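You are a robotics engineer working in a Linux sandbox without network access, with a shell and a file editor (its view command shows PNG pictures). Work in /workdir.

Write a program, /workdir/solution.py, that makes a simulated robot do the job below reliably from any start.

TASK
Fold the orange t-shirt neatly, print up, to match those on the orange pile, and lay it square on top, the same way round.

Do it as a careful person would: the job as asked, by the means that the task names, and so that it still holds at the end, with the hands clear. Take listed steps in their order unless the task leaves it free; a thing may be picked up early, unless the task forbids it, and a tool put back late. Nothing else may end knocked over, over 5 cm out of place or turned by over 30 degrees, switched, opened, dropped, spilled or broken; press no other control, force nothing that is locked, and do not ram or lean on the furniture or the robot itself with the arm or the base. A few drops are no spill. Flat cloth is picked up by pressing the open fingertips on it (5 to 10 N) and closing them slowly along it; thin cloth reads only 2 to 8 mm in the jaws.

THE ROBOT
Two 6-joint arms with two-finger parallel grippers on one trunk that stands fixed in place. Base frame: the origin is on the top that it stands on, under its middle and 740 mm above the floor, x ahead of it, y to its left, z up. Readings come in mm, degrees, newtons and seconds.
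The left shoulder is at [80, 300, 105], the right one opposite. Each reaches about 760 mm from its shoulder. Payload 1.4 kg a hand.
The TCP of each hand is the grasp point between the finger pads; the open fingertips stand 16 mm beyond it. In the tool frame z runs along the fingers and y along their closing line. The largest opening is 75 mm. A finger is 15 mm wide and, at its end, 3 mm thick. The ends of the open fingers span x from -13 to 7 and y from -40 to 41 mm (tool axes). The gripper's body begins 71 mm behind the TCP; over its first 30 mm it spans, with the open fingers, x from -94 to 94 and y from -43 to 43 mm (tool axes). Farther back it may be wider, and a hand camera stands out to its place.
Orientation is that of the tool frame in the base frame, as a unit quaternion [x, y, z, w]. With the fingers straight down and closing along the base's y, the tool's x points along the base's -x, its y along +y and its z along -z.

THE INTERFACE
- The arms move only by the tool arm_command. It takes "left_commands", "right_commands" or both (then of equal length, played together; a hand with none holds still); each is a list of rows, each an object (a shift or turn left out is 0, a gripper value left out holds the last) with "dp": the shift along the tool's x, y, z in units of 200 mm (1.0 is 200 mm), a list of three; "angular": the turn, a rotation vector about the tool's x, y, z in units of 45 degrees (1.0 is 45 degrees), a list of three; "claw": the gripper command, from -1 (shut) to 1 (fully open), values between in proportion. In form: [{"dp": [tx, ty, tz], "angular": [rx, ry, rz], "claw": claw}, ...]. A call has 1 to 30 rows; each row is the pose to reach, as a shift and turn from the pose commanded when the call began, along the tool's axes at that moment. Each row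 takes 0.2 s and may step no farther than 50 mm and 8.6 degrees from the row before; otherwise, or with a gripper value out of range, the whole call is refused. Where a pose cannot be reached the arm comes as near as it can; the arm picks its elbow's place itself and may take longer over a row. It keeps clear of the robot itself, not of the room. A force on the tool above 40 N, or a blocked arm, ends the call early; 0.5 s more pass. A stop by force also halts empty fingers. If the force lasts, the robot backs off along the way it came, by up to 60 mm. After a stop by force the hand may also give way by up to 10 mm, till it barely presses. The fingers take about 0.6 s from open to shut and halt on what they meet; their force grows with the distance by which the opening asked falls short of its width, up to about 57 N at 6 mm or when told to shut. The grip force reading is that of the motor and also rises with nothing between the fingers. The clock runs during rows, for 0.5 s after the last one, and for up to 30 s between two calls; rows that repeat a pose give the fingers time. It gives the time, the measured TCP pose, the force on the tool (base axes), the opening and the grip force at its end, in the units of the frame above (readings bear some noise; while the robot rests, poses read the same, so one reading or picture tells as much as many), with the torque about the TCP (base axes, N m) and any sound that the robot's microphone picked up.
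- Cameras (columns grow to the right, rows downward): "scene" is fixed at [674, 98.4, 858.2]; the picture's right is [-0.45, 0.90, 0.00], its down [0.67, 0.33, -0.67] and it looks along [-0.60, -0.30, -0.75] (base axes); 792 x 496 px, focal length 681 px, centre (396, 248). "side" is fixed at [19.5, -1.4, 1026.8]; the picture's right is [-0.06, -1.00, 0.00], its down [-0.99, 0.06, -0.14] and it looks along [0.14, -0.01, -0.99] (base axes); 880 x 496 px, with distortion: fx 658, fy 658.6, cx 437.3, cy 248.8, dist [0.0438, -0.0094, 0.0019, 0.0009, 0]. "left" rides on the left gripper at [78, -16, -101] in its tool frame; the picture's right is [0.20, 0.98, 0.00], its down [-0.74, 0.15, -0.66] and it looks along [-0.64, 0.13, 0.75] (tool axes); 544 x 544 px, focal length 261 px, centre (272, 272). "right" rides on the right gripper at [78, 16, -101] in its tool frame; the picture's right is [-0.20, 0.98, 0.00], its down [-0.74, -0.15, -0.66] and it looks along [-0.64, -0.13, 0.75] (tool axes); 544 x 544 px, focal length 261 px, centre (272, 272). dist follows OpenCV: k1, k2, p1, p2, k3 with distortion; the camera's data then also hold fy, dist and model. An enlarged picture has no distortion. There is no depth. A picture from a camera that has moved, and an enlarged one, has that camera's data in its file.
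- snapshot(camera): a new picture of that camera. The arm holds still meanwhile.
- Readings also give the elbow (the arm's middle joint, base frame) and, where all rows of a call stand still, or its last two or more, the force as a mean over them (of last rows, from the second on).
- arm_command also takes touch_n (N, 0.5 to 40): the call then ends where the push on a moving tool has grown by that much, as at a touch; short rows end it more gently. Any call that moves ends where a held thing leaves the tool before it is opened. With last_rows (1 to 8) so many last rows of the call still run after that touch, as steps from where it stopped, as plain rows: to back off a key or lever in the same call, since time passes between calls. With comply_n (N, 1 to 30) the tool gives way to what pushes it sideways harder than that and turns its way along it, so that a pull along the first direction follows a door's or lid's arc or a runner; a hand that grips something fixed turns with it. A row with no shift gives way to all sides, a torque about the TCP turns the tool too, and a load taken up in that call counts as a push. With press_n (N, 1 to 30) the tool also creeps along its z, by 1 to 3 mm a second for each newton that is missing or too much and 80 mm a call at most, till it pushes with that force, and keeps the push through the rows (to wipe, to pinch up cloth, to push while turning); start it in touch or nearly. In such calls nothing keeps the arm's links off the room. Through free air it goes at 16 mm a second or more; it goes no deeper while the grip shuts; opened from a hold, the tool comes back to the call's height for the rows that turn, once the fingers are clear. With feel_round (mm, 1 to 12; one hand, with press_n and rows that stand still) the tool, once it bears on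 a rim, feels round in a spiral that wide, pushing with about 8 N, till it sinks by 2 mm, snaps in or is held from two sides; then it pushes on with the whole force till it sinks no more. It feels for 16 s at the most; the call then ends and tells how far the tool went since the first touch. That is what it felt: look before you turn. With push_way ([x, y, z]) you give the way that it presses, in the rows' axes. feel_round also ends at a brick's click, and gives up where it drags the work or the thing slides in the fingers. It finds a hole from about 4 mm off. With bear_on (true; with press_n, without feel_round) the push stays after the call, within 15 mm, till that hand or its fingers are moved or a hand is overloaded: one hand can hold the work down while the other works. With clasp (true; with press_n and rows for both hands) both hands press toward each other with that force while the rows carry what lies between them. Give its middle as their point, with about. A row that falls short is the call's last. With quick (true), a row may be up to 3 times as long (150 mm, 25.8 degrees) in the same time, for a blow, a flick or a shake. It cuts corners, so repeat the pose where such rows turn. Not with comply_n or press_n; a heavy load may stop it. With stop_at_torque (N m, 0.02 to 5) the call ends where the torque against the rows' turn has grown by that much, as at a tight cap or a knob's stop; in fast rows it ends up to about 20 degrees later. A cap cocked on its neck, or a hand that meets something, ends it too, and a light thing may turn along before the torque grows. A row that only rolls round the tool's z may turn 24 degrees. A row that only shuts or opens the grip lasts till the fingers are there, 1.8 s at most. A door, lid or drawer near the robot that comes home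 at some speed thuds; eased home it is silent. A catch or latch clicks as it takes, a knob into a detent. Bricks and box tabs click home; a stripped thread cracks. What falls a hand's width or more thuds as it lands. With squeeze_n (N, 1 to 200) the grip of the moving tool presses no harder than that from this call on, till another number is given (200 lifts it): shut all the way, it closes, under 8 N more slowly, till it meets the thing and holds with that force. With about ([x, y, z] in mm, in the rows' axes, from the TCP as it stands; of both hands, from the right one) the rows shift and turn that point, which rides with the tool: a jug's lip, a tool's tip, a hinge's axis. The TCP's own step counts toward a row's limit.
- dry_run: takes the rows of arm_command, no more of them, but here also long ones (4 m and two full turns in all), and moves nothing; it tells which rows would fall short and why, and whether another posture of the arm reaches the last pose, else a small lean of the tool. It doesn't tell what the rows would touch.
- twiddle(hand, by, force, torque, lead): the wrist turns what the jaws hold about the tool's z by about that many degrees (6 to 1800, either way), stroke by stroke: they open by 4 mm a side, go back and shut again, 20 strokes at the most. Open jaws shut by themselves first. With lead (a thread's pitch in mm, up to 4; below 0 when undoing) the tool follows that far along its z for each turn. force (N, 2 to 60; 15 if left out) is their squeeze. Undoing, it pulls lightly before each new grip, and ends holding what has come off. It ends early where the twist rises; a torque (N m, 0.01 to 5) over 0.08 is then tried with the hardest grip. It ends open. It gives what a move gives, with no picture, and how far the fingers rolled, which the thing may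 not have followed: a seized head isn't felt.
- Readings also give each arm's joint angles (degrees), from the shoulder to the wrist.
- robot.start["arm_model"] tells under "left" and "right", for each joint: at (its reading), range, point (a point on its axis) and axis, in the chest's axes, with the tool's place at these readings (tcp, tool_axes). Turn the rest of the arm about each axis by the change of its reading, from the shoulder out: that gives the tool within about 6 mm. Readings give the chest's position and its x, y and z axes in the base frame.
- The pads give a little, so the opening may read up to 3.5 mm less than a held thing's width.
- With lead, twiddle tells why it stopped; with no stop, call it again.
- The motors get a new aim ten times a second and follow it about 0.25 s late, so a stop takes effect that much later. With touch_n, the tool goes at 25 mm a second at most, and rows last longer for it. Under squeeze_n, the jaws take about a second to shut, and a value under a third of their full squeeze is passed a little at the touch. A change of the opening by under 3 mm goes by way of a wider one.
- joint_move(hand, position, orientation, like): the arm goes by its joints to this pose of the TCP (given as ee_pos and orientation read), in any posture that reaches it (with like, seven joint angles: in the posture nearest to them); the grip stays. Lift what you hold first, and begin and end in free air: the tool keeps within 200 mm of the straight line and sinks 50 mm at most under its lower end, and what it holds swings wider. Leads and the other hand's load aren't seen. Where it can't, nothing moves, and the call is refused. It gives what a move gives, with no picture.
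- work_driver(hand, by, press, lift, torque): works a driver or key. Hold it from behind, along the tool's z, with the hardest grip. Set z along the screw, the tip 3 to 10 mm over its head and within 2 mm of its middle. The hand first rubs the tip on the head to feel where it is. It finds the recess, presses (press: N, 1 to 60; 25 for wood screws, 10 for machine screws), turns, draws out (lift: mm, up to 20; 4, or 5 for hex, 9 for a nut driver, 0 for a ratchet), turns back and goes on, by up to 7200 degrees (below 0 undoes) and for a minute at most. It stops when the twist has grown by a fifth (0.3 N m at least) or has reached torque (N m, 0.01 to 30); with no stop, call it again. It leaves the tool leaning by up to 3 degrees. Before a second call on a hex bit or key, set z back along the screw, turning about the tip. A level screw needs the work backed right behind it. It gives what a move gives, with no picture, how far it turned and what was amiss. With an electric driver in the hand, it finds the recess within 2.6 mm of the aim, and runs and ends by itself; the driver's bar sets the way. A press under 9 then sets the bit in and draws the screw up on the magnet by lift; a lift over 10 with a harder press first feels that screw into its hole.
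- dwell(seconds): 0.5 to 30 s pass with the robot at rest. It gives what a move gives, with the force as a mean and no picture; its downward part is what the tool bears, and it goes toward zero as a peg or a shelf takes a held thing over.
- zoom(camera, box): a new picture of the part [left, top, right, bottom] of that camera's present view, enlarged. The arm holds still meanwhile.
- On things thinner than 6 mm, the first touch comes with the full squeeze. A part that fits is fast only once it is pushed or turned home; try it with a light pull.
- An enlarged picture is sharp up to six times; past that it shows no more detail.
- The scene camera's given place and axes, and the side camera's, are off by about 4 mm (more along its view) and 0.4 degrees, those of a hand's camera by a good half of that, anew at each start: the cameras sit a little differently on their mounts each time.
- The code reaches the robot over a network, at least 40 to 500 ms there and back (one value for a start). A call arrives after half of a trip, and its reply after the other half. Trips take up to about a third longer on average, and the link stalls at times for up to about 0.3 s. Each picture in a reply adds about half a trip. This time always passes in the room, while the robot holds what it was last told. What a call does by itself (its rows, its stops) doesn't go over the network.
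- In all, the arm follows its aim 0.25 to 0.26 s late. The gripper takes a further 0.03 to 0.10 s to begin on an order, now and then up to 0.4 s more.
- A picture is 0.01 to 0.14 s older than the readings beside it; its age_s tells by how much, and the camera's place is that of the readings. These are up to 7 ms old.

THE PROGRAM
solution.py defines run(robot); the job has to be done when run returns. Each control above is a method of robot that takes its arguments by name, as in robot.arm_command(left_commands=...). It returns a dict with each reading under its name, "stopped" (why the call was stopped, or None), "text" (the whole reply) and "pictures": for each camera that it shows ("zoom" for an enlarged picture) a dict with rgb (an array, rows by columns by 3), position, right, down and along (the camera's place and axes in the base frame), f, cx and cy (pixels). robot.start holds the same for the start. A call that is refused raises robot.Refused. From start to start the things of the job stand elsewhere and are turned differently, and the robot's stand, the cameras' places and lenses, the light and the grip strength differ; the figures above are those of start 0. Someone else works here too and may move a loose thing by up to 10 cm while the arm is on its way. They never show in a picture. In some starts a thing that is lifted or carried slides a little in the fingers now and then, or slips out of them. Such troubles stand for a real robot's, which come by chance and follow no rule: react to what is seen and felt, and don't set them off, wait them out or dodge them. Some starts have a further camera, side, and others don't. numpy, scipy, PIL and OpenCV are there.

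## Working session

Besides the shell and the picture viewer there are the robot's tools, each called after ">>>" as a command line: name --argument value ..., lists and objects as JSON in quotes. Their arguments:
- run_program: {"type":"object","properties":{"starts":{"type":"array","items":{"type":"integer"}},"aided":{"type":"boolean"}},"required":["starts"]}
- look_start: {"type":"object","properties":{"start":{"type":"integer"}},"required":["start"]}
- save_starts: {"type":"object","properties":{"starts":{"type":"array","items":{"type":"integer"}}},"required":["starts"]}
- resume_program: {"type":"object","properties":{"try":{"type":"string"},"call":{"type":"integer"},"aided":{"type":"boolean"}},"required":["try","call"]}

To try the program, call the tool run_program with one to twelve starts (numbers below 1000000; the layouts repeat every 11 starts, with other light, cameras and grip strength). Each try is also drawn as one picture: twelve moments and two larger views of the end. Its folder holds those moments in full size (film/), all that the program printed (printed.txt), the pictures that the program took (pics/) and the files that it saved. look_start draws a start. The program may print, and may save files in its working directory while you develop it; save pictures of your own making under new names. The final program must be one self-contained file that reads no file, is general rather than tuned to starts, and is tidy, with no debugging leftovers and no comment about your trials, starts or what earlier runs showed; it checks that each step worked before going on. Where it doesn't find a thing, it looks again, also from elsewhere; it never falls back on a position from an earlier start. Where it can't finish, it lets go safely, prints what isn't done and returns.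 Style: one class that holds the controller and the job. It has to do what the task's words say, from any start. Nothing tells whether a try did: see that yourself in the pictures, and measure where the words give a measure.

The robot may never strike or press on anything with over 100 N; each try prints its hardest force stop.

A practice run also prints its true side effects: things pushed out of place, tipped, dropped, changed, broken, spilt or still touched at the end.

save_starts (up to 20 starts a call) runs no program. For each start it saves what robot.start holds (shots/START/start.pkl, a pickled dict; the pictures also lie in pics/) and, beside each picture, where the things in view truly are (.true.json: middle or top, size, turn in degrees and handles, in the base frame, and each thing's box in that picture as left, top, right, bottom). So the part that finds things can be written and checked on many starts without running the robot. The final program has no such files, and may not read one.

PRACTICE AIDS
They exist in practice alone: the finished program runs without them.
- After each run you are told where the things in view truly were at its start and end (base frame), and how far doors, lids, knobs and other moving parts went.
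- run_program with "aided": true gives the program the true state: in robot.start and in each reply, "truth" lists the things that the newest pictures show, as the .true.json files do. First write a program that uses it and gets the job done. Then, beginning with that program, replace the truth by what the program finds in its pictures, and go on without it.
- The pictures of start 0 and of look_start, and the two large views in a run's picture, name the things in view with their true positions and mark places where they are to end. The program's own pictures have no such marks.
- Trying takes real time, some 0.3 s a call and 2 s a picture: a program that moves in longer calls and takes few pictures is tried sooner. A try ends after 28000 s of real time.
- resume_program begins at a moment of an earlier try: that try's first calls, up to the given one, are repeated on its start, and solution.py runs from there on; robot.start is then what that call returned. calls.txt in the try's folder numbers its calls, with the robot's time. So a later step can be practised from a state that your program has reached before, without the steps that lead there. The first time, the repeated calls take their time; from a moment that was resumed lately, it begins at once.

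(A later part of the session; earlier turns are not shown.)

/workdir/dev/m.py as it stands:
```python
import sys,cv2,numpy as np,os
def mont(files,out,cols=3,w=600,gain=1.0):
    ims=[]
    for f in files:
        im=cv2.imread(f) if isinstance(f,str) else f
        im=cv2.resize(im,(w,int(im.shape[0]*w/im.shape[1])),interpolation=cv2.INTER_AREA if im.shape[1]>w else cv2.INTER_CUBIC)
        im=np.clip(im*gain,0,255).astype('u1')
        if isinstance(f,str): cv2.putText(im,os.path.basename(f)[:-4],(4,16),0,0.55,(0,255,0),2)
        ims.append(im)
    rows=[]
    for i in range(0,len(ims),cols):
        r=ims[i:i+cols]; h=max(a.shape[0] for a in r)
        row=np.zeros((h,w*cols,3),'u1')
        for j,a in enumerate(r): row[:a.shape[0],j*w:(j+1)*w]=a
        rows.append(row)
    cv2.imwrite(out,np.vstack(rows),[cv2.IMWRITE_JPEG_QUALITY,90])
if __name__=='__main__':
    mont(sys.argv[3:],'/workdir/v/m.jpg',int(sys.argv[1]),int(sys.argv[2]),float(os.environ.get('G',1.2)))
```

>>> run_program --starts '[0,1,2,3,4,5,6,7,8,9,10,11]' --aided true

```text
start 0: the program ran to its end; ended at 104 s after 41 calls; force stops 0; side effects: none; picture: runs/007_start0/film.png
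truly, at the start (base frame, mm): orange t-shirt middle [146.0, 12.0, 30.0], its own corners (two of the hem, then the upper outer ends) [[224.0, -6.0, 2.0], [156.0, 41.0, 4.0], [154.0, 98.0, 1.0], [205.0, -75.0, 1.0]], the middle of its top edge [46.0, 32.0, 9.0], 18% lying open; folded orange t-shirt middle [205.0, 520.0, 31.0], turned 90.0 degrees; folded orange t-shirt middle [196.0, 516.0, 10.0], turned 88.0 degrees
truly, at the end (base frame, mm): orange t-shirt middle [210.0, 66.0, 18.0], its own corners (two of the hem, then the upper outer ends) [[190.0, -9.0, 10.0], [156.0, 138.0, 29.0], [174.0, -116.0, 19.0], [309.0, 110.0, 1.0]], the middle of its top edge [320.0, -16.0, 2.0], 31% lying open; folded orange t-shirt middle [205.0, 520.0, 31.0], turned 90.0 degrees; folded orange t-shirt middle [196.0, 516.0, 10.0], turned 88.0 degrees
SHORT raise 41 None

start 1: the program ran to its end; ended at 100 s after 33 calls; force stops 0; side effects: none; picture: runs/007_start1/film.png
truly, at the start (base frame, mm): orange t-shirt middle [162.0, -102.0, 30.0], its own corners (two of the hem, then the upper outer ends) [[82.0, -91.0, 2.0], [154.0, -132.0, 4.0], [160.0, -189.0, 1.0], [96.0, -20.0, 1.0]], the middle of its top edge [263.0, -115.0, 9.0], 18% lying open; folded orange t-shirt middle [112.0, -540.0, 10.0], turned -63.0 degrees; folded orange t-shirt middle [106.0, -549.0, 31.0], turned -60.0 degrees
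truly, at the end (base frame, mm): orange t-shirt middle [242.0, -12.0, 8.0], its own corners (two of the hem, then the upper outer ends) [[434.0, 175.0, 3.0], [446.0, -148.0, 1.0], [105.0, -231.0, 9.0], [216.0, 203.0, 1.0]], the middle of its top edge [200.0, -57.0, 17.0], 67% lying open
SHORT hover 33 stopped in row 11 (left hand): the arm was blocked; the commanded pose is now the measured one

start 2: the program ran to its end; ended at 93 s after 35 calls; force stops 0; side effects: none; picture: runs/007_start2/film.png
truly, at the start (base frame, mm): orange t-shirt middle [183.0, -132.0, 30.0], its own corners (two of the hem, then the upper outer ends) [[120.0, -82.0, 2.0], [161.0, -153.0, 4.0], [137.0, -205.0, 1.0], [168.0, -28.0, 1.0]], the middle of its top edge [264.0, -194.0, 9.0], 18% lying open; folded orange t-shirt middle [134.0, -554.0, 10.0], turned -89.0 degrees; folded orange t-shirt middle [123.0, -561.0, 31.0], turned -87.0 degrees
truly, at the end (base frame, mm): orange t-shirt middle [282.0, 8.0, 9.0], its own corners (two of the hem, then the upper outer ends) [[157.0, 191.0, 14.0], [348.0, 208.0, 34.0], [492.0, 41.0, 1.0], [186.0, -185.0, 22.0]], the middle of its top edge [356.0, -176.0, 2.0], 66% lying open
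SHORT raise 35 None

start 3: the program ran to its end; ended at 78 s after 32 calls; force stops 0; side effects: none; picture: runs/007_start3/film.png
truly, at the start (base frame, mm): orange t-shirt middle [195.0, -38.0, 30.0], its own corners (two of the hem, then the upper outer ends) [[123.0, -3.0, 2.0], [179.0, -64.0, 4.0], [167.0, -120.0, 1.0], [158.0, 60.0, 1.0]], the middle of its top edge [288.0, -81.0, 9.0], 17% lying open; folded orange t-shirt middle [202.0, -584.0, 10.0], turned -105.0 degrees; folded orange t-shirt middle [192.0, -582.0, 31.0], turned -103.0 degrees
truly, at the end (base frame, mm): orange t-shirt middle [304.0, -5.0, 5.0], its own corners (two of the hem, then the upper outer ends) [[186.0, 203.0, 19.0], [417.0, 262.0, 11.0], [523.0, -43.0, 1.0], [184.0, -189.0, 18.0]], the middle of its top edge [351.0, -214.0, 2.0], 85% lying open
SHORT hover 32 None

start 4: the program ran to its end; ended at 155 s after 51 calls; force stops 0; side effects: none; picture: runs/007_start4/film.png
truly, at the start (base frame, mm): orange t-shirt middle [198.0, 67.0, 30.0], its own corners (two of the hem, then the upper outer ends) [[278.0, 77.0, 2.0], [198.0, 98.0, 4.0], [178.0, 151.0, 1.0], [282.0, 4.0, 1.0]], the middle of its top edge [97.0, 53.0, 9.0], 17% lying open; folded orange t-shirt middle [271.0, 509.0, 31.0], turned 92.0 degrees; folded orange t-shirt middle [263.0, 504.0, 10.0], turned 89.0 degrees; flash card pack middle [319.0, -685.0, 9.0], turned 97.0 degrees
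truly, at the end (base frame, mm): orange t-shirt middle [272.0, -10.0, 11.0], its own corners (two of the hem, then the upper outer ends) [[311.0, 152.0, 7.0], [194.0, 180.0, 12.0], [234.0, -177.0, 12.0], [421.0, 42.0, 1.0]], the middle of its top edge [302.0, -163.0, 2.0], 55% lying open; folded orange t-shirt middle [271.0, 509.0, 31.0], turned 92.0 degrees; folded orange t-shirt middle [263.0, 504.0, 10.0], turned 89.0 degrees

start 5: the program ran to its end; ended at 76 s after 37 calls; force stops 0; side effects: none; picture: runs/007_start5/film.png
truly, at the start (base frame, mm): orange t-shirt middle [221.0, -67.0, 30.0], its own corners (two of the hem, then the upper outer ends) [[142.0, -79.0, 2.0], [222.0, -98.0, 4.0], [244.0, -150.0, 1.0], [135.0, -7.0, 1.0]], the middle of its top edge [322.0, -50.0, 9.0], 18% lying open; folded orange t-shirt middle [193.0, -545.0, 10.0], turned -62.0 degrees; folded orange t-shirt middle [187.0, -554.0, 31.0], turned -59.0 degrees
truly, at the end (base frame, mm): orange t-shirt middle [273.0, 16.0, 9.0], its own corners (two of the hem, then the upper outer ends) [[143.0, 218.0, 24.0], [174.0, 218.0, 13.0], [488.0, 75.0, 1.0], [170.0, -166.0, 22.0]], the middle of its top edge [371.0, -168.0, 3.0], 66% lying open; folded orange t-shirt middle [193.0, -545.0, 10.0], turned -62.0 degrees; folded orange t-shirt middle [187.0, -554.0, 31.0], turned -59.0 degrees
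SHORT pinch 37 stopped in row 4 (left hand): the arm was blocked (forearm on something outside); the commanded pose is now the measured one

start 6: the program ran to its end; ended at 52 s after 19 calls; force stops 0; side effects: none; picture: runs/007_start6/film.png
truly, at the start (base frame, mm): orange t-shirt middle [213.0, -55.0, 30.0], its own corners (two of the hem, then the upper outer ends) [[132.0, -50.0, 2.0], [207.0, -85.0, 4.0], [218.0, -141.0, 1.0], [141.0, 22.0, 1.0]], the middle of its top edge [315.0, -59.0, 9.0], 18% lying open; folded orange t-shirt middle [217.0, -523.0, 10.0], turned -77.0 degrees; folded orange t-shirt middle [207.0, -536.0, 31.0], turned -74.0 degrees
truly, at the end (base frame, mm): orange t-shirt middle [188.0, 15.0, 24.0], its own corners (two of the hem, then the upper outer ends) [[206.0, -141.0, 41.0], [211.0, -54.0, 22.0], [191.0, -116.0, 1.0], [117.0, 102.0, 1.0]], the middle of its top edge [197.0, -57.0, 2.0], 18% lying open; folded orange t-shirt middle [217.0, -523.0, 10.0], turned -77.0 degrees; folded orange t-shirt middle [207.0, -536.0, 31.0], turned -74.0 degrees
SHORT hover 19 stopped in row 16 (left hand): the arm was blocked (arm near the other arm); the commanded pose is now the measured one

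start 7: the program ran to its end; ended at 35 s after 14 calls; force stops 0; side effects: club tee is still touched; picture: runs/007_start7/film.png
truly, at the start (base frame, mm): orange t-shirt middle [207.0, -116.0, 30.0], its own corners (two of the hem, then the upper outer ends) [[134.0, -82.0, 2.0], [191.0, -142.0, 4.0], [180.0, -198.0, 1.0], [169.0, -19.0, 1.0]], the middle of its top edge [301.0, -158.0, 9.0], 18% lying open; folded orange t-shirt middle [248.0, -518.0, 10.0], turned -93.0 degrees; folded orange t-shirt middle [240.0, -520.0, 31.0], turned -91.0 degrees
truly, at the end (base frame, mm): orange t-shirt middle [440.0, -28.0, 453.0], its own corners (two of the hem, then the upper outer ends) [[472.0, 100.0, 407.0], [440.0, -17.0, 376.0], [434.0, -132.0, 284.0], [500.0, 1.0, 503.0]], the middle of its top edge [468.0, -97.0, 393.0], 12% lying open
SHORT raise 14 None

start 8: the program ran to its end; ended at 99 s after 43 calls; force stops 0; side effects: none; picture: runs/007_start8/film.png
truly, at the start (base frame, mm): orange t-shirt middle [135.0, -49.0, 30.0], its own corners (two of the hem, then the upper outer ends) [[72.0, 1.0, 2.0], [113.0, -70.0, 4.0], [89.0, -122.0, 1.0], [120.0, 55.0, 1.0]], the middle of its top edge [216.0, -111.0, 9.0], 18% lying open; folded orange t-shirt middle [186.0, -492.0, 10.0], turned -76.0 degrees; folded orange t-shirt middle [176.0, -505.0, 31.0], turned -73.0 degrees
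truly, at the end (base frame, mm): orange t-shirt middle [315.0, 22.0, 9.0], its own corners (two of the hem, then the upper outer ends) [[583.0, 75.0, 2.0], [473.0, -158.0, 13.0], [177.0, -148.0, 17.0], [401.0, 197.0, 2.0]], the middle of its top edge [174.0, 95.0, 26.0], 68% lying open; folded orange t-shirt middle [186.0, -492.0, 10.0], turned -76.0 degrees; folded orange t-shirt middle [176.0, -505.0, 31.0], turned -73.0 degrees
SHORT hover 43 None

start 9: the program ran to its end; ended at 72 s after 33 calls; force stops 0; side effects: none; picture: runs/007_start9/film.png
truly, at the start (base frame, mm): orange t-shirt middle [231.0, -126.0, 30.0], its own corners (two of the hem, then the upper outer ends) [[152.0, -138.0, 2.0], [232.0, -157.0, 4.0], [254.0, -209.0, 1.0], [145.0, -66.0, 1.0]], the middle of its top edge [332.0, -109.0, 9.0], 18% lying open; folded orange t-shirt middle [121.0, -565.0, 10.0], turned -113.0 degrees; folded orange t-shirt middle [111.0, -567.0, 31.0], turned -110.0 degrees
truly, at the end (base frame, mm): orange t-shirt middle [347.0, 19.0, 7.0], its own corners (two of the hem, then the upper outer ends) [[124.0, 120.0, 44.0], [151.0, -107.0, 17.0], [452.0, -133.0, 1.0], [417.0, 177.0, 1.0]], the middle of its top edge [557.0, 8.0, 2.0], 80% lying open
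SHORT hover 33 stopped in row 12 (right hand): the arm was blocked (forearm on something outside); the commanded pose is now the measured one

start 10: the program ran to its end; ended at 153 s after 54 calls; force stops 0; side effects: none; picture: runs/007_start10/film.png
truly, at the start (base frame, mm): orange t-shirt middle [189.0, -148.0, 30.0], its own corners (two of the hem, then the upper outer ends) [[115.0, -117.0, 2.0], [174.0, -175.0, 4.0], [165.0, -232.0, 1.0], [147.0, -52.0, 1.0]], the middle of its top edge [284.0, -187.0, 9.0], 18% lying open; folded orange t-shirt middle [186.0, -527.0, 10.0], turned -62.0 degrees; folded orange t-shirt middle [180.0, -536.0, 31.0], turned -60.0 degrees
truly, at the end (base frame, mm): orange t-shirt middle [325.0, 19.0, 13.0], its own corners (two of the hem, then the upper outer ends) [[194.0, -142.0, 24.0], [159.0, 138.0, 18.0], [428.0, 53.0, 28.0], [461.0, -145.0, 1.0]], the middle of its top edge [474.0, 87.0, 2.0], 55% lying open; folded orange t-shirt middle [180.0, -536.0, 31.0], turned -60.0 degrees

start 11: the program ran to its end; ended at 85 s after 35 calls; force stops 0; side effects: none; picture: runs/007_start11/film.png
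truly, at the start (base frame, mm): orange t-shirt middle [146.0, 12.0, 30.0], its own corners (two of the hem, then the upper outer ends) [[224.0, -6.0, 2.0], [156.0, 41.0, 4.0], [154.0, 98.0, 1.0], [205.0, -75.0, 1.0]], the middle of its top edge [46.0, 32.0, 9.0], 18% lying open; folded orange t-shirt middle [205.0, 520.0, 31.0], turned 90.0 degrees; folded orange t-shirt middle [196.0, 516.0, 10.0], turned 88.0 degrees
truly, at the end (base frame, mm): orange t-shirt middle [345.0, -27.0, -6.0], its own corners (two of the hem, then the upper outer ends) [[196.0, -142.0, 25.0], [195.0, 141.0, 21.0], [456.0, 178.0, -39.0], [477.0, -147.0, 5.0]], the middle of its top edge [470.0, -26.0, -115.0], 62% lying open; folded orange t-shirt middle [205.0, 520.0, 31.0], turned 90.0 degrees; folded orange t-shirt middle [196.0, 516.0, 10.0], turned 88.0 degrees
SHORT hover 35 None
```

```bash
cd /workdir/runs; for s in 0 1 2 3 4 5 6 7 8 9 10 11; do d=007_start$s; echo $d $(grep -E '^#' $d/log.txt | tail -1); grep -E 'PINCH|ROUND' $d/log.txt | tr -d "'{}" | sed 's/left/l/;s/right/r/;s/PINCH//' | tr '\n' ';'; echo; done; cat 007*/log.txt | grep '^#' | grep -v '\[\]$' | cut -c1-260 | head -20
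```

```text
007_start0 #41 raise 19 rows real 681 clock 103.6 ['left hand out of reach, approached as far as the arm can: row 2 (row 2: joint 4 at its end (1 is at the shoulder); short by 32.0 mm and 0.0 degrees)']
 l: 4.0; r: 3.2;ROUND 0 455.2 56496 None; l: 7.6, r: 2.8;ROUND 1 378.70000000000005 53708 (1, 2); l: 6.2, r: 3.6;ROUND 2 304.0 54664 (1, 2); l: 45.2, r: 44.8;
007_start1 #33 hover 11 rows real 602 clock 100.3 stopped in row 11 (left hand): the arm was blocked; the commanded pose is now the measured one ['the left forearm leant on something, up to 25 N', 'stops so far: 1', 'stopped in row 11 (left hand): the arm was blocked; the commanded pose is now the measured one']
 r: 3.7; l: 2.3;ROUND 0 348.29999999999995 65240 (3, 2); l: 3.5, r: 3.7;ROUND 1 430.3 119532 (0, 1);
007_start2 #35 raise 19 rows real 616 clock 93.4 ['right hand out of reach, approached as far as the arm can: row 1 (row 1: the arm would meet the other arm; short by 26.0 mm and 1.0 degrees)']
 r: 4.6; l: 4.6;ROUND 0 346.2 66348 (0, 3); l: 2.7, r: 3.0;ROUND 1 377.29999999999995 120856 (1, 0); l: 45.2, r: 45.2;
007_start3 #32 hover 17 rows real 475 clock 77.5 ['right hand out of reach, approached as far as the arm can: row 14 (row 14: the arm would meet the other arm; short by 11.0 mm and 2.0 degrees)']
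 r: 2.6; l: 4.8;ROUND 0 401.70000000000005 83632 (0, 3); l: 3.8, r: 2.6;ROUND 1 380.1 154516 (1, 0);
007_start4 #48 open 13 rows real 793 clock 154.0 []
 l: 7.0; r: 3.8;ROUND 0 391.5 67404 (0, 3); l: 3.4, r: 3.1;ROUND 1 376.29999999999995 119424 (0, 3); l: 6.1, r: 3.9;ROUND 2 372.2 118964 (1, 2); l: 2.7, r: 3.1;ROUND 3 358.5 96604 (1, 2);
007_start5 #37 pinch 17 rows real 479 clock 76.4 stopped in row 4 (left hand): the arm was blocked (forearm on something outside); the commanded pose is now the measured one ['the left forearm leant on something, up to 25 N', 'stops so far: 1', 'stopped in row 4 (left hand): the arm was blocked (forearm on something outside); the commanded pose is now the measured one']
 r: 3.5; l: 1.8;ROUND 0 453.4 96292 (0, 3); l: 3.1, r: 3.5;ROUND 1 381.8 118224 (2, 4);
007_start6 #19 hover 17 rows real 399 clock 51.5 stopped in row 16 (left hand): the arm was blocked (arm near the other arm); the commanded pose is now the measured one ['left hand out of reach, approached as far as the arm can: row 15 (row 15: the arm would meet the other arm; short by 11.0 mm and 1.0 degrees)', 'right hand out of reach, approached as far as the arm can: row 15 (row 15: the arm would meet the other arm; short by 9.0 mm and 3.0 degrees)', 'stops so far: 1', 'stopped in row 16 (left hand): the arm was blocked (arm near the other arm); the commanded pose is now the measured one']
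 l: 7.0; r: 4.4;ROUND 0 263.7 30772 (3, 0);
007_start7 #14 raise 16 rows real 323 clock 34.9 []
 r: 4.6; l: 5.9;
007_start8 #43 hover 14 rows real 581 clock 99.4 ['left hand out of reach, approached as far as the arm can: row 11 (row 11: the arm would meet the other arm; short by 31.0 mm and 4.0 degrees)', 'right hand out of reach, approached as far as the arm can: row 11 (row 11: the arm would meet the other arm; short by 10.0 mm and 1.0 degrees)']
 l: 3.8; r: 2.7;ROUND 0 477.5 110228 (4, 2); l: 0.0, r: 3.4;ROUND 1 477.5 110020 (4, 2); l: 2.3, r: 3.8;ROUND 2 276.2 125140 (2, 1);
007_start9 #33 hover 12 rows real 411 clock 71.5 stopped in row 12 (right hand): the arm was blocked (forearm on something outside); the commanded pose is now the measured one ['the right forearm leant on something, up to 12 N', 'stops so far: 1', 'stopped in row 12 (right hand): the arm was blocked (forearm on something outside); the commanded pose is now the measured one']
 r: 3.0; l: 2.3;ROUND 0 489.7 67064 None; l: 3.4, r: 1.9;ROUND 1 321.20000000000005 145396 None;
007_start10 #50 open 13 rows real 804 clock 152.5 []
 r: 3.4; l: 4.4;ROUND 0 303.6 65852 (2, 1); l: 3.7, r: 7.1;ROUND 1 360.7 67048 (2, 3); l: 3.4, r: 3.1;ROUND 2 485.70000000000005 100884 (1, 0); l: 5.1, r: 3.7;ROUND 3 285.6 100540 (0, 3);
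007_start11 #35 hover 16 rows real 553 clock 84.6 ['right hand out of reach, approached as far as the arm can: row 13 (row 13: the arm would meet the other arm; short by 17.0 mm and 3.0 degrees)']
 r: 4.8; l: 3.8;ROUND 0 386.8 92724 (1, 0); l: 2.5, r: 4.0;ROUND 1 327.1 105544 (2, 1);
#39 hover 18 rows real 680 clock 101.3  ['left hand out of reach, approached as far as the arm can: row 16 (row 16: the arm would meet the other arm; short by 13.0 mm and 2.0 degrees)']
#40 pinch 14 rows real 681 clock 102.3  ['left hand out of reach, approached as far as the arm can: row 1 (row 1: the arm would meet the other arm; short by 38.0 mm and 0.0 degrees)']
#41 raise 19 rows real 681 clock 103.6  ['left hand out of reach, approached as far as the arm can: row 2 (row 2: joint 4 at its end (1 is at the shoulder); short by 32.0 mm and 0.0 degrees)']
#33 hover 11 rows real 602 clock 100.3 stopped in row 11 (left hand): the arm was blocked; the commanded pose is now the measured one ['the left forearm leant on something, up to 25 N', 'stops so far: 1', 'stopped in row 11 (left hand): the arm was blocked; th
#35 hover 16 rows real 553 clock 84.6  ['right hand out of reach, approached as far as the arm can: row 13 (row 13: the arm would meet the other arm; short by 17.0 mm and 3.0 degrees)']
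#33 hover 19 rows real 614 clock 91.0  ['left hand out of reach, approached as far as the arm can: row 17 (row 17: the arm would meet the other arm; short by 6.0 mm and 1.0 degrees)', 'right hand out of reach, approached as far as the arm can: row 17 (row 17: 
#34 pinch 18 rows real 615 clock 92.0  ['left hand out of reach, approached as far as the arm can: row 1 (row 1: the arm would meet the other arm; short by 13.0 mm and 0.0 degrees)', 'right hand out of reach, approached as far as the arm can: row 1 (row 1: the
#35 raise 19 rows real 616 clock 93.4  ['right hand out of reach, approached as far as the arm can: row 1 (row 1: the arm would meet the other arm; short by 26.0 mm and 1.0 degrees)']
#32 hover 17 rows real 475 clock 77.5  ['right hand out of reach, approached as far as the arm can: row 14 (row 14: the arm would meet the other arm; short by 11.0 mm and 2.0 degrees)']
#37 pinch 17 rows real 479 clock 76.4 stopped in row 4 (left hand): the arm was blocked (forearm on something outside); the commanded pose is now the measured one ['the left forearm leant on something, up to 25 N', 'stops so far: 1', 'stopped in row 4 (left ha
#19 hover 17 rows real 399 clock 51.5 stopped in row 16 (left hand): the arm was blocked (arm near the other arm); the commanded pose is now the measured one ['left hand out of reach, approached as far as the arm can: row 15 (row 15: the arm would meet the oth
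#19 lay2 19 rows real 391 clock 46.2  ["left hand out of reach, approached as far as the arm can: row 19 (row 19: the arm would meet the robot's body; short by 7.0 mm and 0.0 degrees)", "right hand out of reach, approached as far as the arm can: row 19 (row 19
#43 hover 14 rows real 581 clock 99.4  ['left hand out of reach, approached as far as the arm can: row 11 (row 11: the arm would meet the other arm; short by 31.0 mm and 4.0 degrees)', 'right hand out of reach, approached as far as the arm can: row 11 (row 11:
#15 lay2 19 rows real 253 clock 39.1  ["left hand out of reach, approached as far as the arm can: row 19 (row 19: the arm would meet the robot's body; short by 7.0 mm and 0.0 degrees)", "right hand out of reach, approached as far as the arm can: row 19 (row 19
#33 hover 12 rows real 411 clock 71.5 stopped in row 12 (right hand): the arm was blocked (forearm on something outside); the commanded pose is now the measured one ['the right forearm leant on something, up to 12 N', 'stops so far: 1', 'stopped in row 12 (rig
```

```bash
cd /workdir; ls; ls dev; ls runs | head -80; ls runs/007_start3
```

```text
dev
pics
runs
shots
solution.py
start0
v
base0.py
base1.py
base2.py
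e3.py
kin.py
m.py
util.py
vis1.py
002_start9
004_start9
005_start3
005_start5
005_start6
005_start9
006_start0
006_start1
006_start10
006_start11
006_start2
006_start3
006_start4
006_start5
006_start6
006_start7
006_start8
006_start9
007_start0
007_start1
007_start10
007_start11
007_start2
007_start3
007_start4
007_start5
007_start6
007_start7
007_start8
007_start9
calls.txt
film
film.png
log.txt
pics
printed.txt
s011.pkl
s021.pkl
s031.pkl
solution.py
v009_tail.png
v019_r0.png
v029_r1.png
```

```bash
cd /workdir; cat dev/base2.py; cat dev/vis1.py; cat dev/e3.py
```

```text
import numpy as np, time, pickle, cv2, os, json
from scipy.spatial.transform import Rotation as Rot
HANDS=('left','right')
BASE={'left':np.array([60.,300,105]),'right':np.array([60.,-300,105])}
def rot(axis,deg): return Rot.from_rotvec(np.asarray(axis,float)*np.radians(deg)).as_matrix()
def wrap(a,m=360): return (a+m/2)%m-m/2
def azim(h,p): return np.degrees(np.arctan2(p[1]-BASE[h][1],p[0]-BASE[h][0]))
def tool(yaw=0,tilt=0,az=0):
    a=np.radians(az)
    return rot([np.sin(a),-np.cos(a),0],tilt)@rot([0,0,1],yaw)@np.diag([-1.,1,-1])
def ik(h,p,R):
    w=np.asarray(p,float)-R@[44,0,166]-BASE[h]
    az=np.arctan2(w[1],w[0]); out=np.array([np.cos(az),np.sin(az),0]); lat=np.array([-out[1],out[0],0])
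    z=R[:,2]; side=np.arcsin(np.clip(z@lat,-1,1)); pitch=np.pi-np.arctan2(z@out,-z[2])
    r=np.hypot(w[0],w[1])-20-74.2*np.sin(pitch); u=w[2]-74.2*np.cos(pitch)
    d=np.hypot(r,u); a,b=264.1,252.2
    c=(d*d-a*a-b*b)/(2*a*b)
    if abs(c)>1: return None
    e=np.arccos(c); s=np.arctan2(r,u)-np.arctan2(b*np.sin(e),a+b*np.cos(e))
    x0=out*np.cos(pitch)-np.array([0,0,1])*np.sin(pitch)
    roll=np.arctan2(np.cross(x0,R[:,0])@z,x0@R[:,0])
    s,e,pitch=np.degrees([s,e,pitch])
    return np.array([np.degrees(az),s,e+13.75,wrap(pitch-s-e-13.75),np.degrees(side),np.degrees(roll)])
LO=np.array([-145,-84,46,-85,-85,-115]);HI=np.array([145,114,171,85,85,115])
def ok(h,p,R):
    q=ik(h,p,R); return q is not None and (q>LO).all() and (q<HI).all()
def pose(h,p,yaw=None,tilt=0):
    az=azim(h,p); yaw=az if yaw is None else yaw
    for t in np.arange(tilt,150,1.):
        R=tool(yaw,t,az)
        if ok(h,p,R): return np.array(p,float),R
    raise ValueError(f'unreachable {h} {p} {yaw}')
class Short(Exception): pass
class X:
    def __init__(s,robot):
        s.r=robot; s.last=robot.start; s.t0=time.time(); s.truth=None; s.n=0
        s.cmd={h:s.meas(h) for h in HANDS}; s.yaw={h:0. for h in HANDS}; s.tilt={h:0. for h in HANDS}; s.claw={h:75. for h in HANDS}
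        s.note(robot.start); s.f=open('log.txt','w')
    def note(s,r):
        for t in r.get('truth',[]) or []:
            if isinstance(t,dict) and t['name']=='orange t-shirt': s.truth=t
    def meas(s,h):
        return np.array(s.last[h+'_ee_pos'],float),Rot.from_quat(s.last[h+'_orientation']).as_matrix()
    def say(s,*a):
        print(*a,file=s.f,flush=True)
    def log(s,tag,hs=HANDS):
        r=s.last; s.note(r)
        s.say('#%d'%s.n,tag,'real %.0f'%(time.time()-s.t0),'clock',r.get('clock'),r['stopped'] or '',[l for l in r['text'].split('\n') if not l.startswith(('left_','right_','chest','clock')) and 'joints allow' not in l])
        for h in hs:
            p,R=s.meas(h)
            s.say('    ',h[0],p,'cmd',np.round(s.cmd[h][0]),'ang',np.round(np.degrees(Rot.from_matrix(R@s.cmd[h][1].T).as_rotvec()),1),r[h+'_contact_force'],r[h+'_grip_width'])
        if s.truth: s.say('      T',np.int_(s.truth['own_corners']).tolist(),np.int_(s.truth['neck']).tolist(),s.truth['lies_open'])
    def play(s,tag,paths,**opts):
        n=max(len(v) for v in paths.values())
        for k in range(0,n,30):
            a={}
            for h,path in paths.items():
                p0,R0=s.cmd[h]; rows=[]
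                for i in range(k,min(n,k+30)):
                    p,R,c=path[min(i,len(path)-1)]
                    rows.append(dict(dp=(R0.T@(p-p0)/200).tolist(),angular=(np.degrees(Rot.from_matrix(R0.T@R).as_rotvec())/45).tolist(),claw=c/37.5-1))
                a[h+'_commands']=rows; s.cmd[h]=(p,R); s.claw[h]=c
            s.last=s.r.arm_command(**a,**opts); s.n+=1; s.log(tag+' %d rows'%len(rows),list(paths))
            if s.last['stopped'] or any(np.linalg.norm(s.meas(h)[0]-s.cmd[h][0])>70 for h in paths):
                print('SHORT',tag,s.n,s.last['stopped']); raise Short()
        return s.last
    def go(s,tag,*legs,step=48,turn=8.3,hold=0,**opts):
        """legs: dicts hand -> dict(p,yaw,tilt,claw)"""
        hs=[h for h in HANDS if any(h in l for l in legs)]
        st={h:np.r_[s.cmd[h][0],s.yaw[h],s.tilt[h],s.claw[h]] for h in hs}
        cur={h:s.cmd[h] for h in hs}; paths={h:[] for h in hs}
        for leg in legs:
            en={h:st[h].copy() for h in hs}
            for h in hs:
                g=leg.get(h,{})
                if 'p' in g: en[h][:3]=g['p']
                for i,k in enumerate(('yaw','tilt','claw')):
                    if k in g: en[h][3+i]=g[k]
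                if g.get('yaw',0) is None: en[h][3]=azim(h,en[h])
            m=24; fine={}; cost=np.zeros(m)
            for h in hs:
                ps=[pose(h,v[:3],v[3],v[4]) for v in np.linspace(st[h],en[h],m+1)]
                P=np.array([a for a,_ in ps]); Q=Rot.from_matrix([b for _,b in ps])
                off=Rot.from_matrix(cur[h][1])*Q[0].inv()
                Q=Rot.from_rotvec(np.linspace(1,0,m+1)[:,None]*off.as_rotvec())*Q
                fine[h]=(P,Q)
                cost=np.maximum(cost,np.maximum(np.linalg.norm(np.diff(P,axis=0),axis=1)/leg.get('step',step),np.degrees((Q[:-1].inv()*Q[1:]).magnitude())/turn))
            cum=np.r_[0,np.cumsum(cost+1e-6)]; n=max(int(np.ceil(cum[-1]-1e-3)),leg.get('rows',1))
            u=np.interp(np.arange(1,n+1)/n*cum[-1],cum,np.arange(m+1))
            from scipy.spatial.transform import Slerp
            for h in hs:
                P,Q=fine[h]; Rs=Slerp(np.arange(m+1),Q)(np.clip(u,0,m)).as_matrix()
                for i in range(n):
                    paths[h].append((np.array([np.interp(u[i],np.arange(m+1),P[:,j]) for j in range(3)]),Rs[i],st[h][5]+(en[h][5]-st[h][5])*((i+1)/n if leg.get('slow') else 1)))
                cur[h]=paths[h][-1][:2]; st[h]=en[h]
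        for h in hs:
            paths[h]+=[paths[h][-1]]*hold; s.yaw[h],s.tilt[h]=st[h][3:5]
        return s.play(tag,paths,**opts)
    def snap(s,*cams):
        out=[]
        for c in cams:
            r=s.r.snapshot(camera=c); s.n+=1; s.note(r); out.append(r['pictures'][c])
        return out
    def zoom(s,c,box):
        r=s.r.zoom(camera=c,box=box); s.n+=1; s.note(r); return r['pictures']['zoom']
from scipy import ndimage as ndi
RES=2.; X1,Y1=660.,860.
GX,GY=np.meshgrid(np.arange(X1,-200,-RES),np.arange(Y1,-860,-RES),indexing='ij')
def project(p,P):
    d=np.asarray(P,float)-p['position']
    z=d@np.asarray(p['along']); zz=np.maximum(z,1); x=d@np.asarray(p['right'])/zz; y=d@np.asarray(p['down'])/zz
    if p.get('dist') is not None:
        k1,k2,p1,p2,k3=p['dist']; r=np.minimum(x*x+y*y,3); g=1+k1*r+k2*r*r+k3*r**3
        x,y=x*g+2*p1*x*y+p2*(r+2*x*x), y*g+p1*(r+2*y*y)+2*p2*x*y
    return p['cx']+p['f']*x,p['cy']+p.get('fy',p['f'])*y,z
def orange(rgb):
    l=np.log(cv2.GaussianBlur(rgb.astype('f4'),(0,0),0.7)+4)
    return (l[...,0]-l[...,1]>0.33)&(l[...,1]-l[...,2]>0.3)
def spheres(h,p,R):
    q=np.radians(ik(h,p,R)); out=np.array([np.cos(q[0]),np.sin(q[0]),0]); up=np.array([0,0,1.])
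    s=BASE[h]+20*out; e=s+264*(np.sin(q[1])*out+np.cos(q[1])*up); a=q[1]+q[2]-np.radians(13.75)
    w4=e+252*(np.sin(a)*out+np.cos(a)*up); T=lambda *v:p+R@np.array(v,float)
    segs=[(BASE[h]*[1,1,0.3],s,50),(s,e,50),(e,w4,62),(w4,T(-44,0,-166),62),(T(-44,0,-166),T(-44,0,-90),48),(T(-40,-50,-80),T(-40,50,-80),45),(T(-30,-45,-60),T(-3,-20,0),28),(T(-30,45,-60),T(-3,20,0),28),(T(-20,0,-150),T(90,0,-110),32)]
    return np.vstack([np.c_[np.linspace(a,b,8),np.full(8,r)] for a,b,r in segs])
def view(pic,balls,z=6):
    rgb=pic['rgb']; hid=np.zeros(rgb.shape[:2],'u1')
    u,v,d=project(pic,balls[:,:3])
    for a,b,c,r in zip(u,v,d,balls[:,3]):
        if c>60 and abs(a)<5000 and abs(b)<5000: cv2.circle(hid,(int(a),int(b)),int(r*pic['f']/c*1.1),1,-1)
    o=orange(rgb); u,v,d=project(pic,np.stack([GX,GY,0*GX+z],-1)); u=u.astype('f4')-.5;v=v.astype('f4')-.5
    w=lambda im:cv2.remap(im,u,v,cv2.INTER_LINEAR)
    return w(o.astype('f4'))>.5,(w(((hid==0)|o).astype('f4'))>.9)&(d>0),w(np.ascontiguousarray(rgb))
def look(x,name=None):
    balls=np.vstack([spheres(h,*x.meas(h)) for h in HANDS]+[np.c_[np.linspace([0,0,20],[0,0,950],60),np.full(60,24)]])
    a,b=[view(p,balls) for p in x.snap('side','scene')]
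    m=np.where(a[1],a[0],b[0]&b[1]); known=a[1]|b[1]
    rgb=np.where(a[1][...,None],a[2],b[2]*known[...,None])
    m&=(np.abs(GY)<365)
    m=ndi.binary_fill_holes(ndi.binary_closing(m,iterations=2))
    l,n=ndi.label(m); m=l==1+np.argmax(np.bincount(l.ravel())[1:])
    return m,known,rgb
def px(p): return int((Y1-p[1])/RES),int((X1-p[0])/RES)
def save(x,name,m,rgb,pts=()):
    im=np.ascontiguousarray(rgb[...,::-1]).astype('u1')
    cv2.drawContours(im,cv2.findContours(m.astype('u1'),cv2.RETR_EXTERNAL,cv2.CHAIN_APPROX_NONE)[0],-1,(0,255,0),1)
    for p in pts: cv2.circle(im,px(p),4,(255,255,0),1)
    if x.truth:
        for p,t in zip(x.truth['own_corners']+[x.truth['neck']],'HHSSN'):
            cv2.circle(im,px(p),2,(255,0,255),-1); cv2.putText(im,t,px(p),0,0.4,(255,255,255),1)
    cv2.imwrite('v%03d_%s.png'%(x.n,name),im[15:345,210:650])
def tip_grasp(m,tip,depth):
    P=np.c_[GX[m],GY[m]]; d=np.linalg.norm(P-tip,axis=1)
    v=P[d<45].mean(0)-tip; v/=np.linalg.norm(v); return tip+depth*v,v
SG={'left':1,'right':-1}; OTHER={'left':'right','right':'left'}
def park(h): return dict(p=[330,SG[h]*345,360],yaw=None,tilt=0,claw=45)
def pinch(x,tg,width=45,hover=70,force=8):
    """tg: hand -> (xy, closing angle)"""
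    yaw={h:azim(h,xy)+wrap(c+90-azim(h,xy),180) for h,(xy,c) in tg.items()}
    x.go('hover',{h:dict(p=[*tg[h][0],hover+50],yaw=yaw[h],tilt=0,claw=width) for h in tg},{h:dict(p=[*tg[h][0],hover]) for h in tg})
    xy={h:tg[h][0]-0.7*(x.meas(h)[0]-x.cmd[h][0])[:2] for h in tg}
    z={h:20-force*(np.sum((xy[h]-BASE[h][:2])**2)+230**2)/80e3 for h in tg}
    L=lambda f,**k:dict({h:f(h) for h in tg},**k)
    x.go('pinch',L(lambda h:dict(p=[*xy[h],25])),L(lambda h:dict(p=[*xy[h],z[h]+2]),step=15),L(lambda h:dict(p=[*xy[h],z[h]+1.6])),
         L(lambda h:dict(p=[*xy[h],z[h]+.6],claw=0),rows=5,slow=1),L(lambda h:dict(p=[*xy[h],z[h]]),rows=3),L(lambda h:dict(p=[*xy[h],80]),step=30))
    w={h:x.last[h+'_grip_width'] for h in tg}; x.say('PINCH',w)
    return all(v>0.8 for v in w.values())
def record(x,m,known,rgb,name,pts=(),extra=None):
    save(x,name,m,rgb,pts)
    pic=x.r.start['pictures']['side']; P=np.c_[GX[m],GY[m],0*GX[m]]; u,v,_=project(pic,P)
    u0,u1,v0,v1=max(u.min()-8,0),min(u.max()+8,879),max(v.min()-8,0),min(v.max()+8,495)
    tw=0.5*pic['f']*0.88/0.658*0.75*0.658*1.6/1.0; tw=pic['f']*0.55; th=tw*496/880
    nu,nv=int(np.ceil((u1-u0)/tw)),int(np.ceil((v1-v0)/th)); tiles=[]
    for i in range(nu):
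        for j in range(nv):
            tiles.append(x.zoom('side',[int(u0+(u1-u0)*i/nu),int(v0+(v1-v0)*j/nv),int(u0+(u1-u0)*(i+1)/nu)+1,int(v0+(v1-v0)*(j+1)/nv)+1]))
    pickle.dump(dict(m=m,known=known,rgb=rgb,tiles=tiles,truth=x.truth,extra=extra),open('s%03d.pkl'%x.n,'wb'))
def spread(x,w,shake):
    B=lambda X,w,z,**k:{h:dict(p=[X,SG[h]*w/2,z],**k) for h in HANDS}
    l,r=x.cmd['left'][0],x.cmd['right'][0]; w0=np.linalg.norm(l-r)
    x.go('raise',{h:dict(p=[*(0.7*x.cmd[h][0][:2]+0.3*np.array([380,SG[h]*w0/2])),260]) for h in HANDS},{h:dict(p=[430,SG[h]*w/2,550],yaw=None) for h in HANDS})
    while True:
        got=x.meas('left')[0][1]-x.meas('right')[0][1]; x.say('W',w,got)
        if w-got>22 or w>640: break
        w+=45; x.go('stretch',B(430,w,550))
    w=got+12
    if shake==1:
        x.go('shake',*[B(430,w,z) for z in (440,560,440,560,440,550)],step=140,turn=25,quick=True)
    if shake==2:
        x.go('shake',*[B(X,w,530) for X in (340,460,340,460,340,430)],step=140,turn=25,quick=True)
    x.go('lay2',B(520,w,520),B(520,w,440),dict(B(170,w,45),step=45))
    x.go('open',{h:dict(claw=45,p=x.cmd[h][0]+[0,0,1]) for h in HANDS}|{'rows':3},{h:dict(p=x.cmd[h][0]+[0,0,90]) for h in HANDS},{h:park(h) for h in HANDS})
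    return got
def job(x):
    S=int(os.getcwd().split('start')[-1]); rng=np.random.default_rng(S+100)
    x.go('park',{h:park(h) for h in HANDS}); ang=lambda v:np.degrees(np.arctan2(v[1],v[0]))+90
    for k in range(3):
        m,known,rgb=look(x); P=np.c_[GX[m],GY[m]]
        a=rng.uniform(-np.pi/2,np.pi/2); tip=P[np.argmax(P@[np.cos(a),np.sin(a)])]
        g,v=tip_grasp(m,tip,18); h='left' if g[1]>0 else 'right'
        if pinch(x,{h:(g,ang(v))},hover=100): break
        x.go('park',{h:park(h)})
    o=OTHER[h]; s=SG[h]
    x.go('lift',{h:dict(p=[290,s*50,350],yaw=None)},{h:dict(p=[290,-s*30,600],yaw=None)})
    if S%3: x.go('shake',*[{h:dict(p=[290,-s*30,z])} for z in (490,610,490,610,490,600)],step=140,turn=25,quick=True)
    x.go('lay',{h:dict(p=[270,-s*170,540],yaw=None)},{h:dict(p=[310,s*290,60],yaw=None)})
    for k in range(3):
        m,known,rgb=look(x); P=np.c_[GX[m],GY[m]]; d=np.linalg.norm(P-x.meas(h)[0][:2],axis=1); tip=P[np.argmax(d)]
        g,v=tip_grasp(m,tip,18); record(x,m,known,rgb,'tail',[g])
        if pinch(x,{o:(g,ang(v))}): break
        x.go('park',{o:park(o)})
    got=spread(x,max(d.max(),330),S%3); done=[]
    for it in range(4):
        m,known,rgb=look(x); C=np.array(x.truth['own_corners']+[x.truth['neck']])[:,:2]
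        cs=max(cv2.findContours(m.astype('u1'),cv2.RETR_EXTERNAL,cv2.CHAIN_APPROX_NONE)[0],key=len)[:,0]; B=np.c_[X1-RES*cs[:,1],Y1-RES*cs[:,0]]
        near=[B[np.argmin(np.linalg.norm(B-c,axis=1))] for c in C]; ex=[np.linalg.norm(n-c)<22 for n,c in zip(near,C)]
        prefs=[(0,1,310),(1,2,360),(0,3,360),(2,3,480),(0,2,520),(1,3,520),(4,0,460),(4,1,460),(4,2,260),(4,3,260)]
        if (0,1) in done: prefs=prefs[1:3]+prefs[:1]+prefs[3:]
        pick=None
        for i,j,w in prefs:
            if not(ex[i] and ex[j]) or np.linalg.norm(C[i]-C[j])<170: continue
            a,b=(i,j) if C[i][1]>C[j][1] else (j,i)
            if not all(150<np.linalg.norm(near[k]-BASE[hh][:2])<540 and near[k][0]<545 for hh,k in zip(HANDS,(a,b))): continue
            pick=(a,b); done.append((i,j)); break
        if pick is None:
            P=np.c_[GX[m],GY[m]]; tips=[P[np.argmax(P@[0.3,1])],P[np.argmax(P@[1,-0.3])]]; w=np.linalg.norm(tips[0]-tips[1])
        else: tips=[near[k] for k in pick]
        G=[tip_grasp(m,t,18) for t in tips]
        record(x,m,known,rgb,'r%d'%it,[g for g,v in G],dict(got=got,next=pick)); x.say('ROUND',it,got,m.sum()*4,pick)
        if it==3: break
        if pinch(x,{h:(g,ang(v)) for h,(g,v) in zip(HANDS,G)}): got=spread(x,w,S%3)
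        else: x.go('open',{h:dict(claw=45) for h in HANDS},{h:park(h) for h in HANDS})
def run(robot):
    x=X(robot)
    try: job(x)
    except Short: pass
```

```bash
cd /workdir; ls runs/007_start*/v*.png | wc -l; python3 dev/m.py 4 1800 $(ls runs/007_start{0,1,2,3,4,5}/v*_r*.png); ls runs/007_start{0,1,2,3,4,5}/v*_r*.png
```

```text
39
runs/007_start0/v019_r0.png
runs/007_start0/v029_r1.png
runs/007_start0/v037_r2.png
runs/007_start1/v020_r0.png
runs/007_start1/v030_r1.png
runs/007_start2/v020_r0.png
runs/007_start2/v030_r1.png
runs/007_start3/v019_r0.png
runs/007_start3/v029_r1.png
runs/007_start4/v020_r0.png
runs/007_start4/v030_r1.png
runs/007_start4/v040_r2.png
runs/007_start4/v050_r3.png
runs/007_start5/v022_r0.png
runs/007_start5/v033_r1.png
```

View /workdir/v/m.jpg

```text
read_image /workdir/v/m.jpg failed: ret.returncode=1, ret.stderr=b'convert: the picture is 7200x5400 pixels; each side may be at most 4096\n'
```

```bash
cd /workdir; cat dev/m.py; python3 dev/m.py 4 440 $(ls runs/007_start{0,1,2,3,4,5}/v*_r*.png)
```

```text
import sys,cv2,numpy as np,os
def mont(files,out,cols=3,w=600,gain=1.0):
    ims=[]
    for f in files:
        im=cv2.imread(f) if isinstance(f,str) else f
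        im=cv2.resize(im,(w,int(im.shape[0]*w/im.shape[1])),interpolation=cv2.INTER_AREA if im.shape[1]>w else cv2.INTER_CUBIC)
        im=np.clip(im*gain,0,255).astype('u1')
        if isinstance(f,str): cv2.putText(im,os.path.basename(f)[:-4],(4,16),0,0.55,(0,255,0),2)
        ims.append(im)
    rows=[]
    for i in range(0,len(ims),cols):
        r=ims[i:i+cols]; h=max(a.shape[0] for a in r)
        row=np.zeros((h,w*cols,3),'u1')
        for j,a in enumerate(r): row[:a.shape[0],j*w:(j+1)*w]=a
        rows.append(row)
    cv2.imwrite(out,np.vstack(rows),[cv2.IMWRITE_JPEG_QUALITY,90])
if __name__=='__main__':
    mont(sys.argv[3:],'/workdir/v/m.jpg',int(sys.argv[1]),int(sys.argv[2]),float(os.environ.get('G',1.2)))
```

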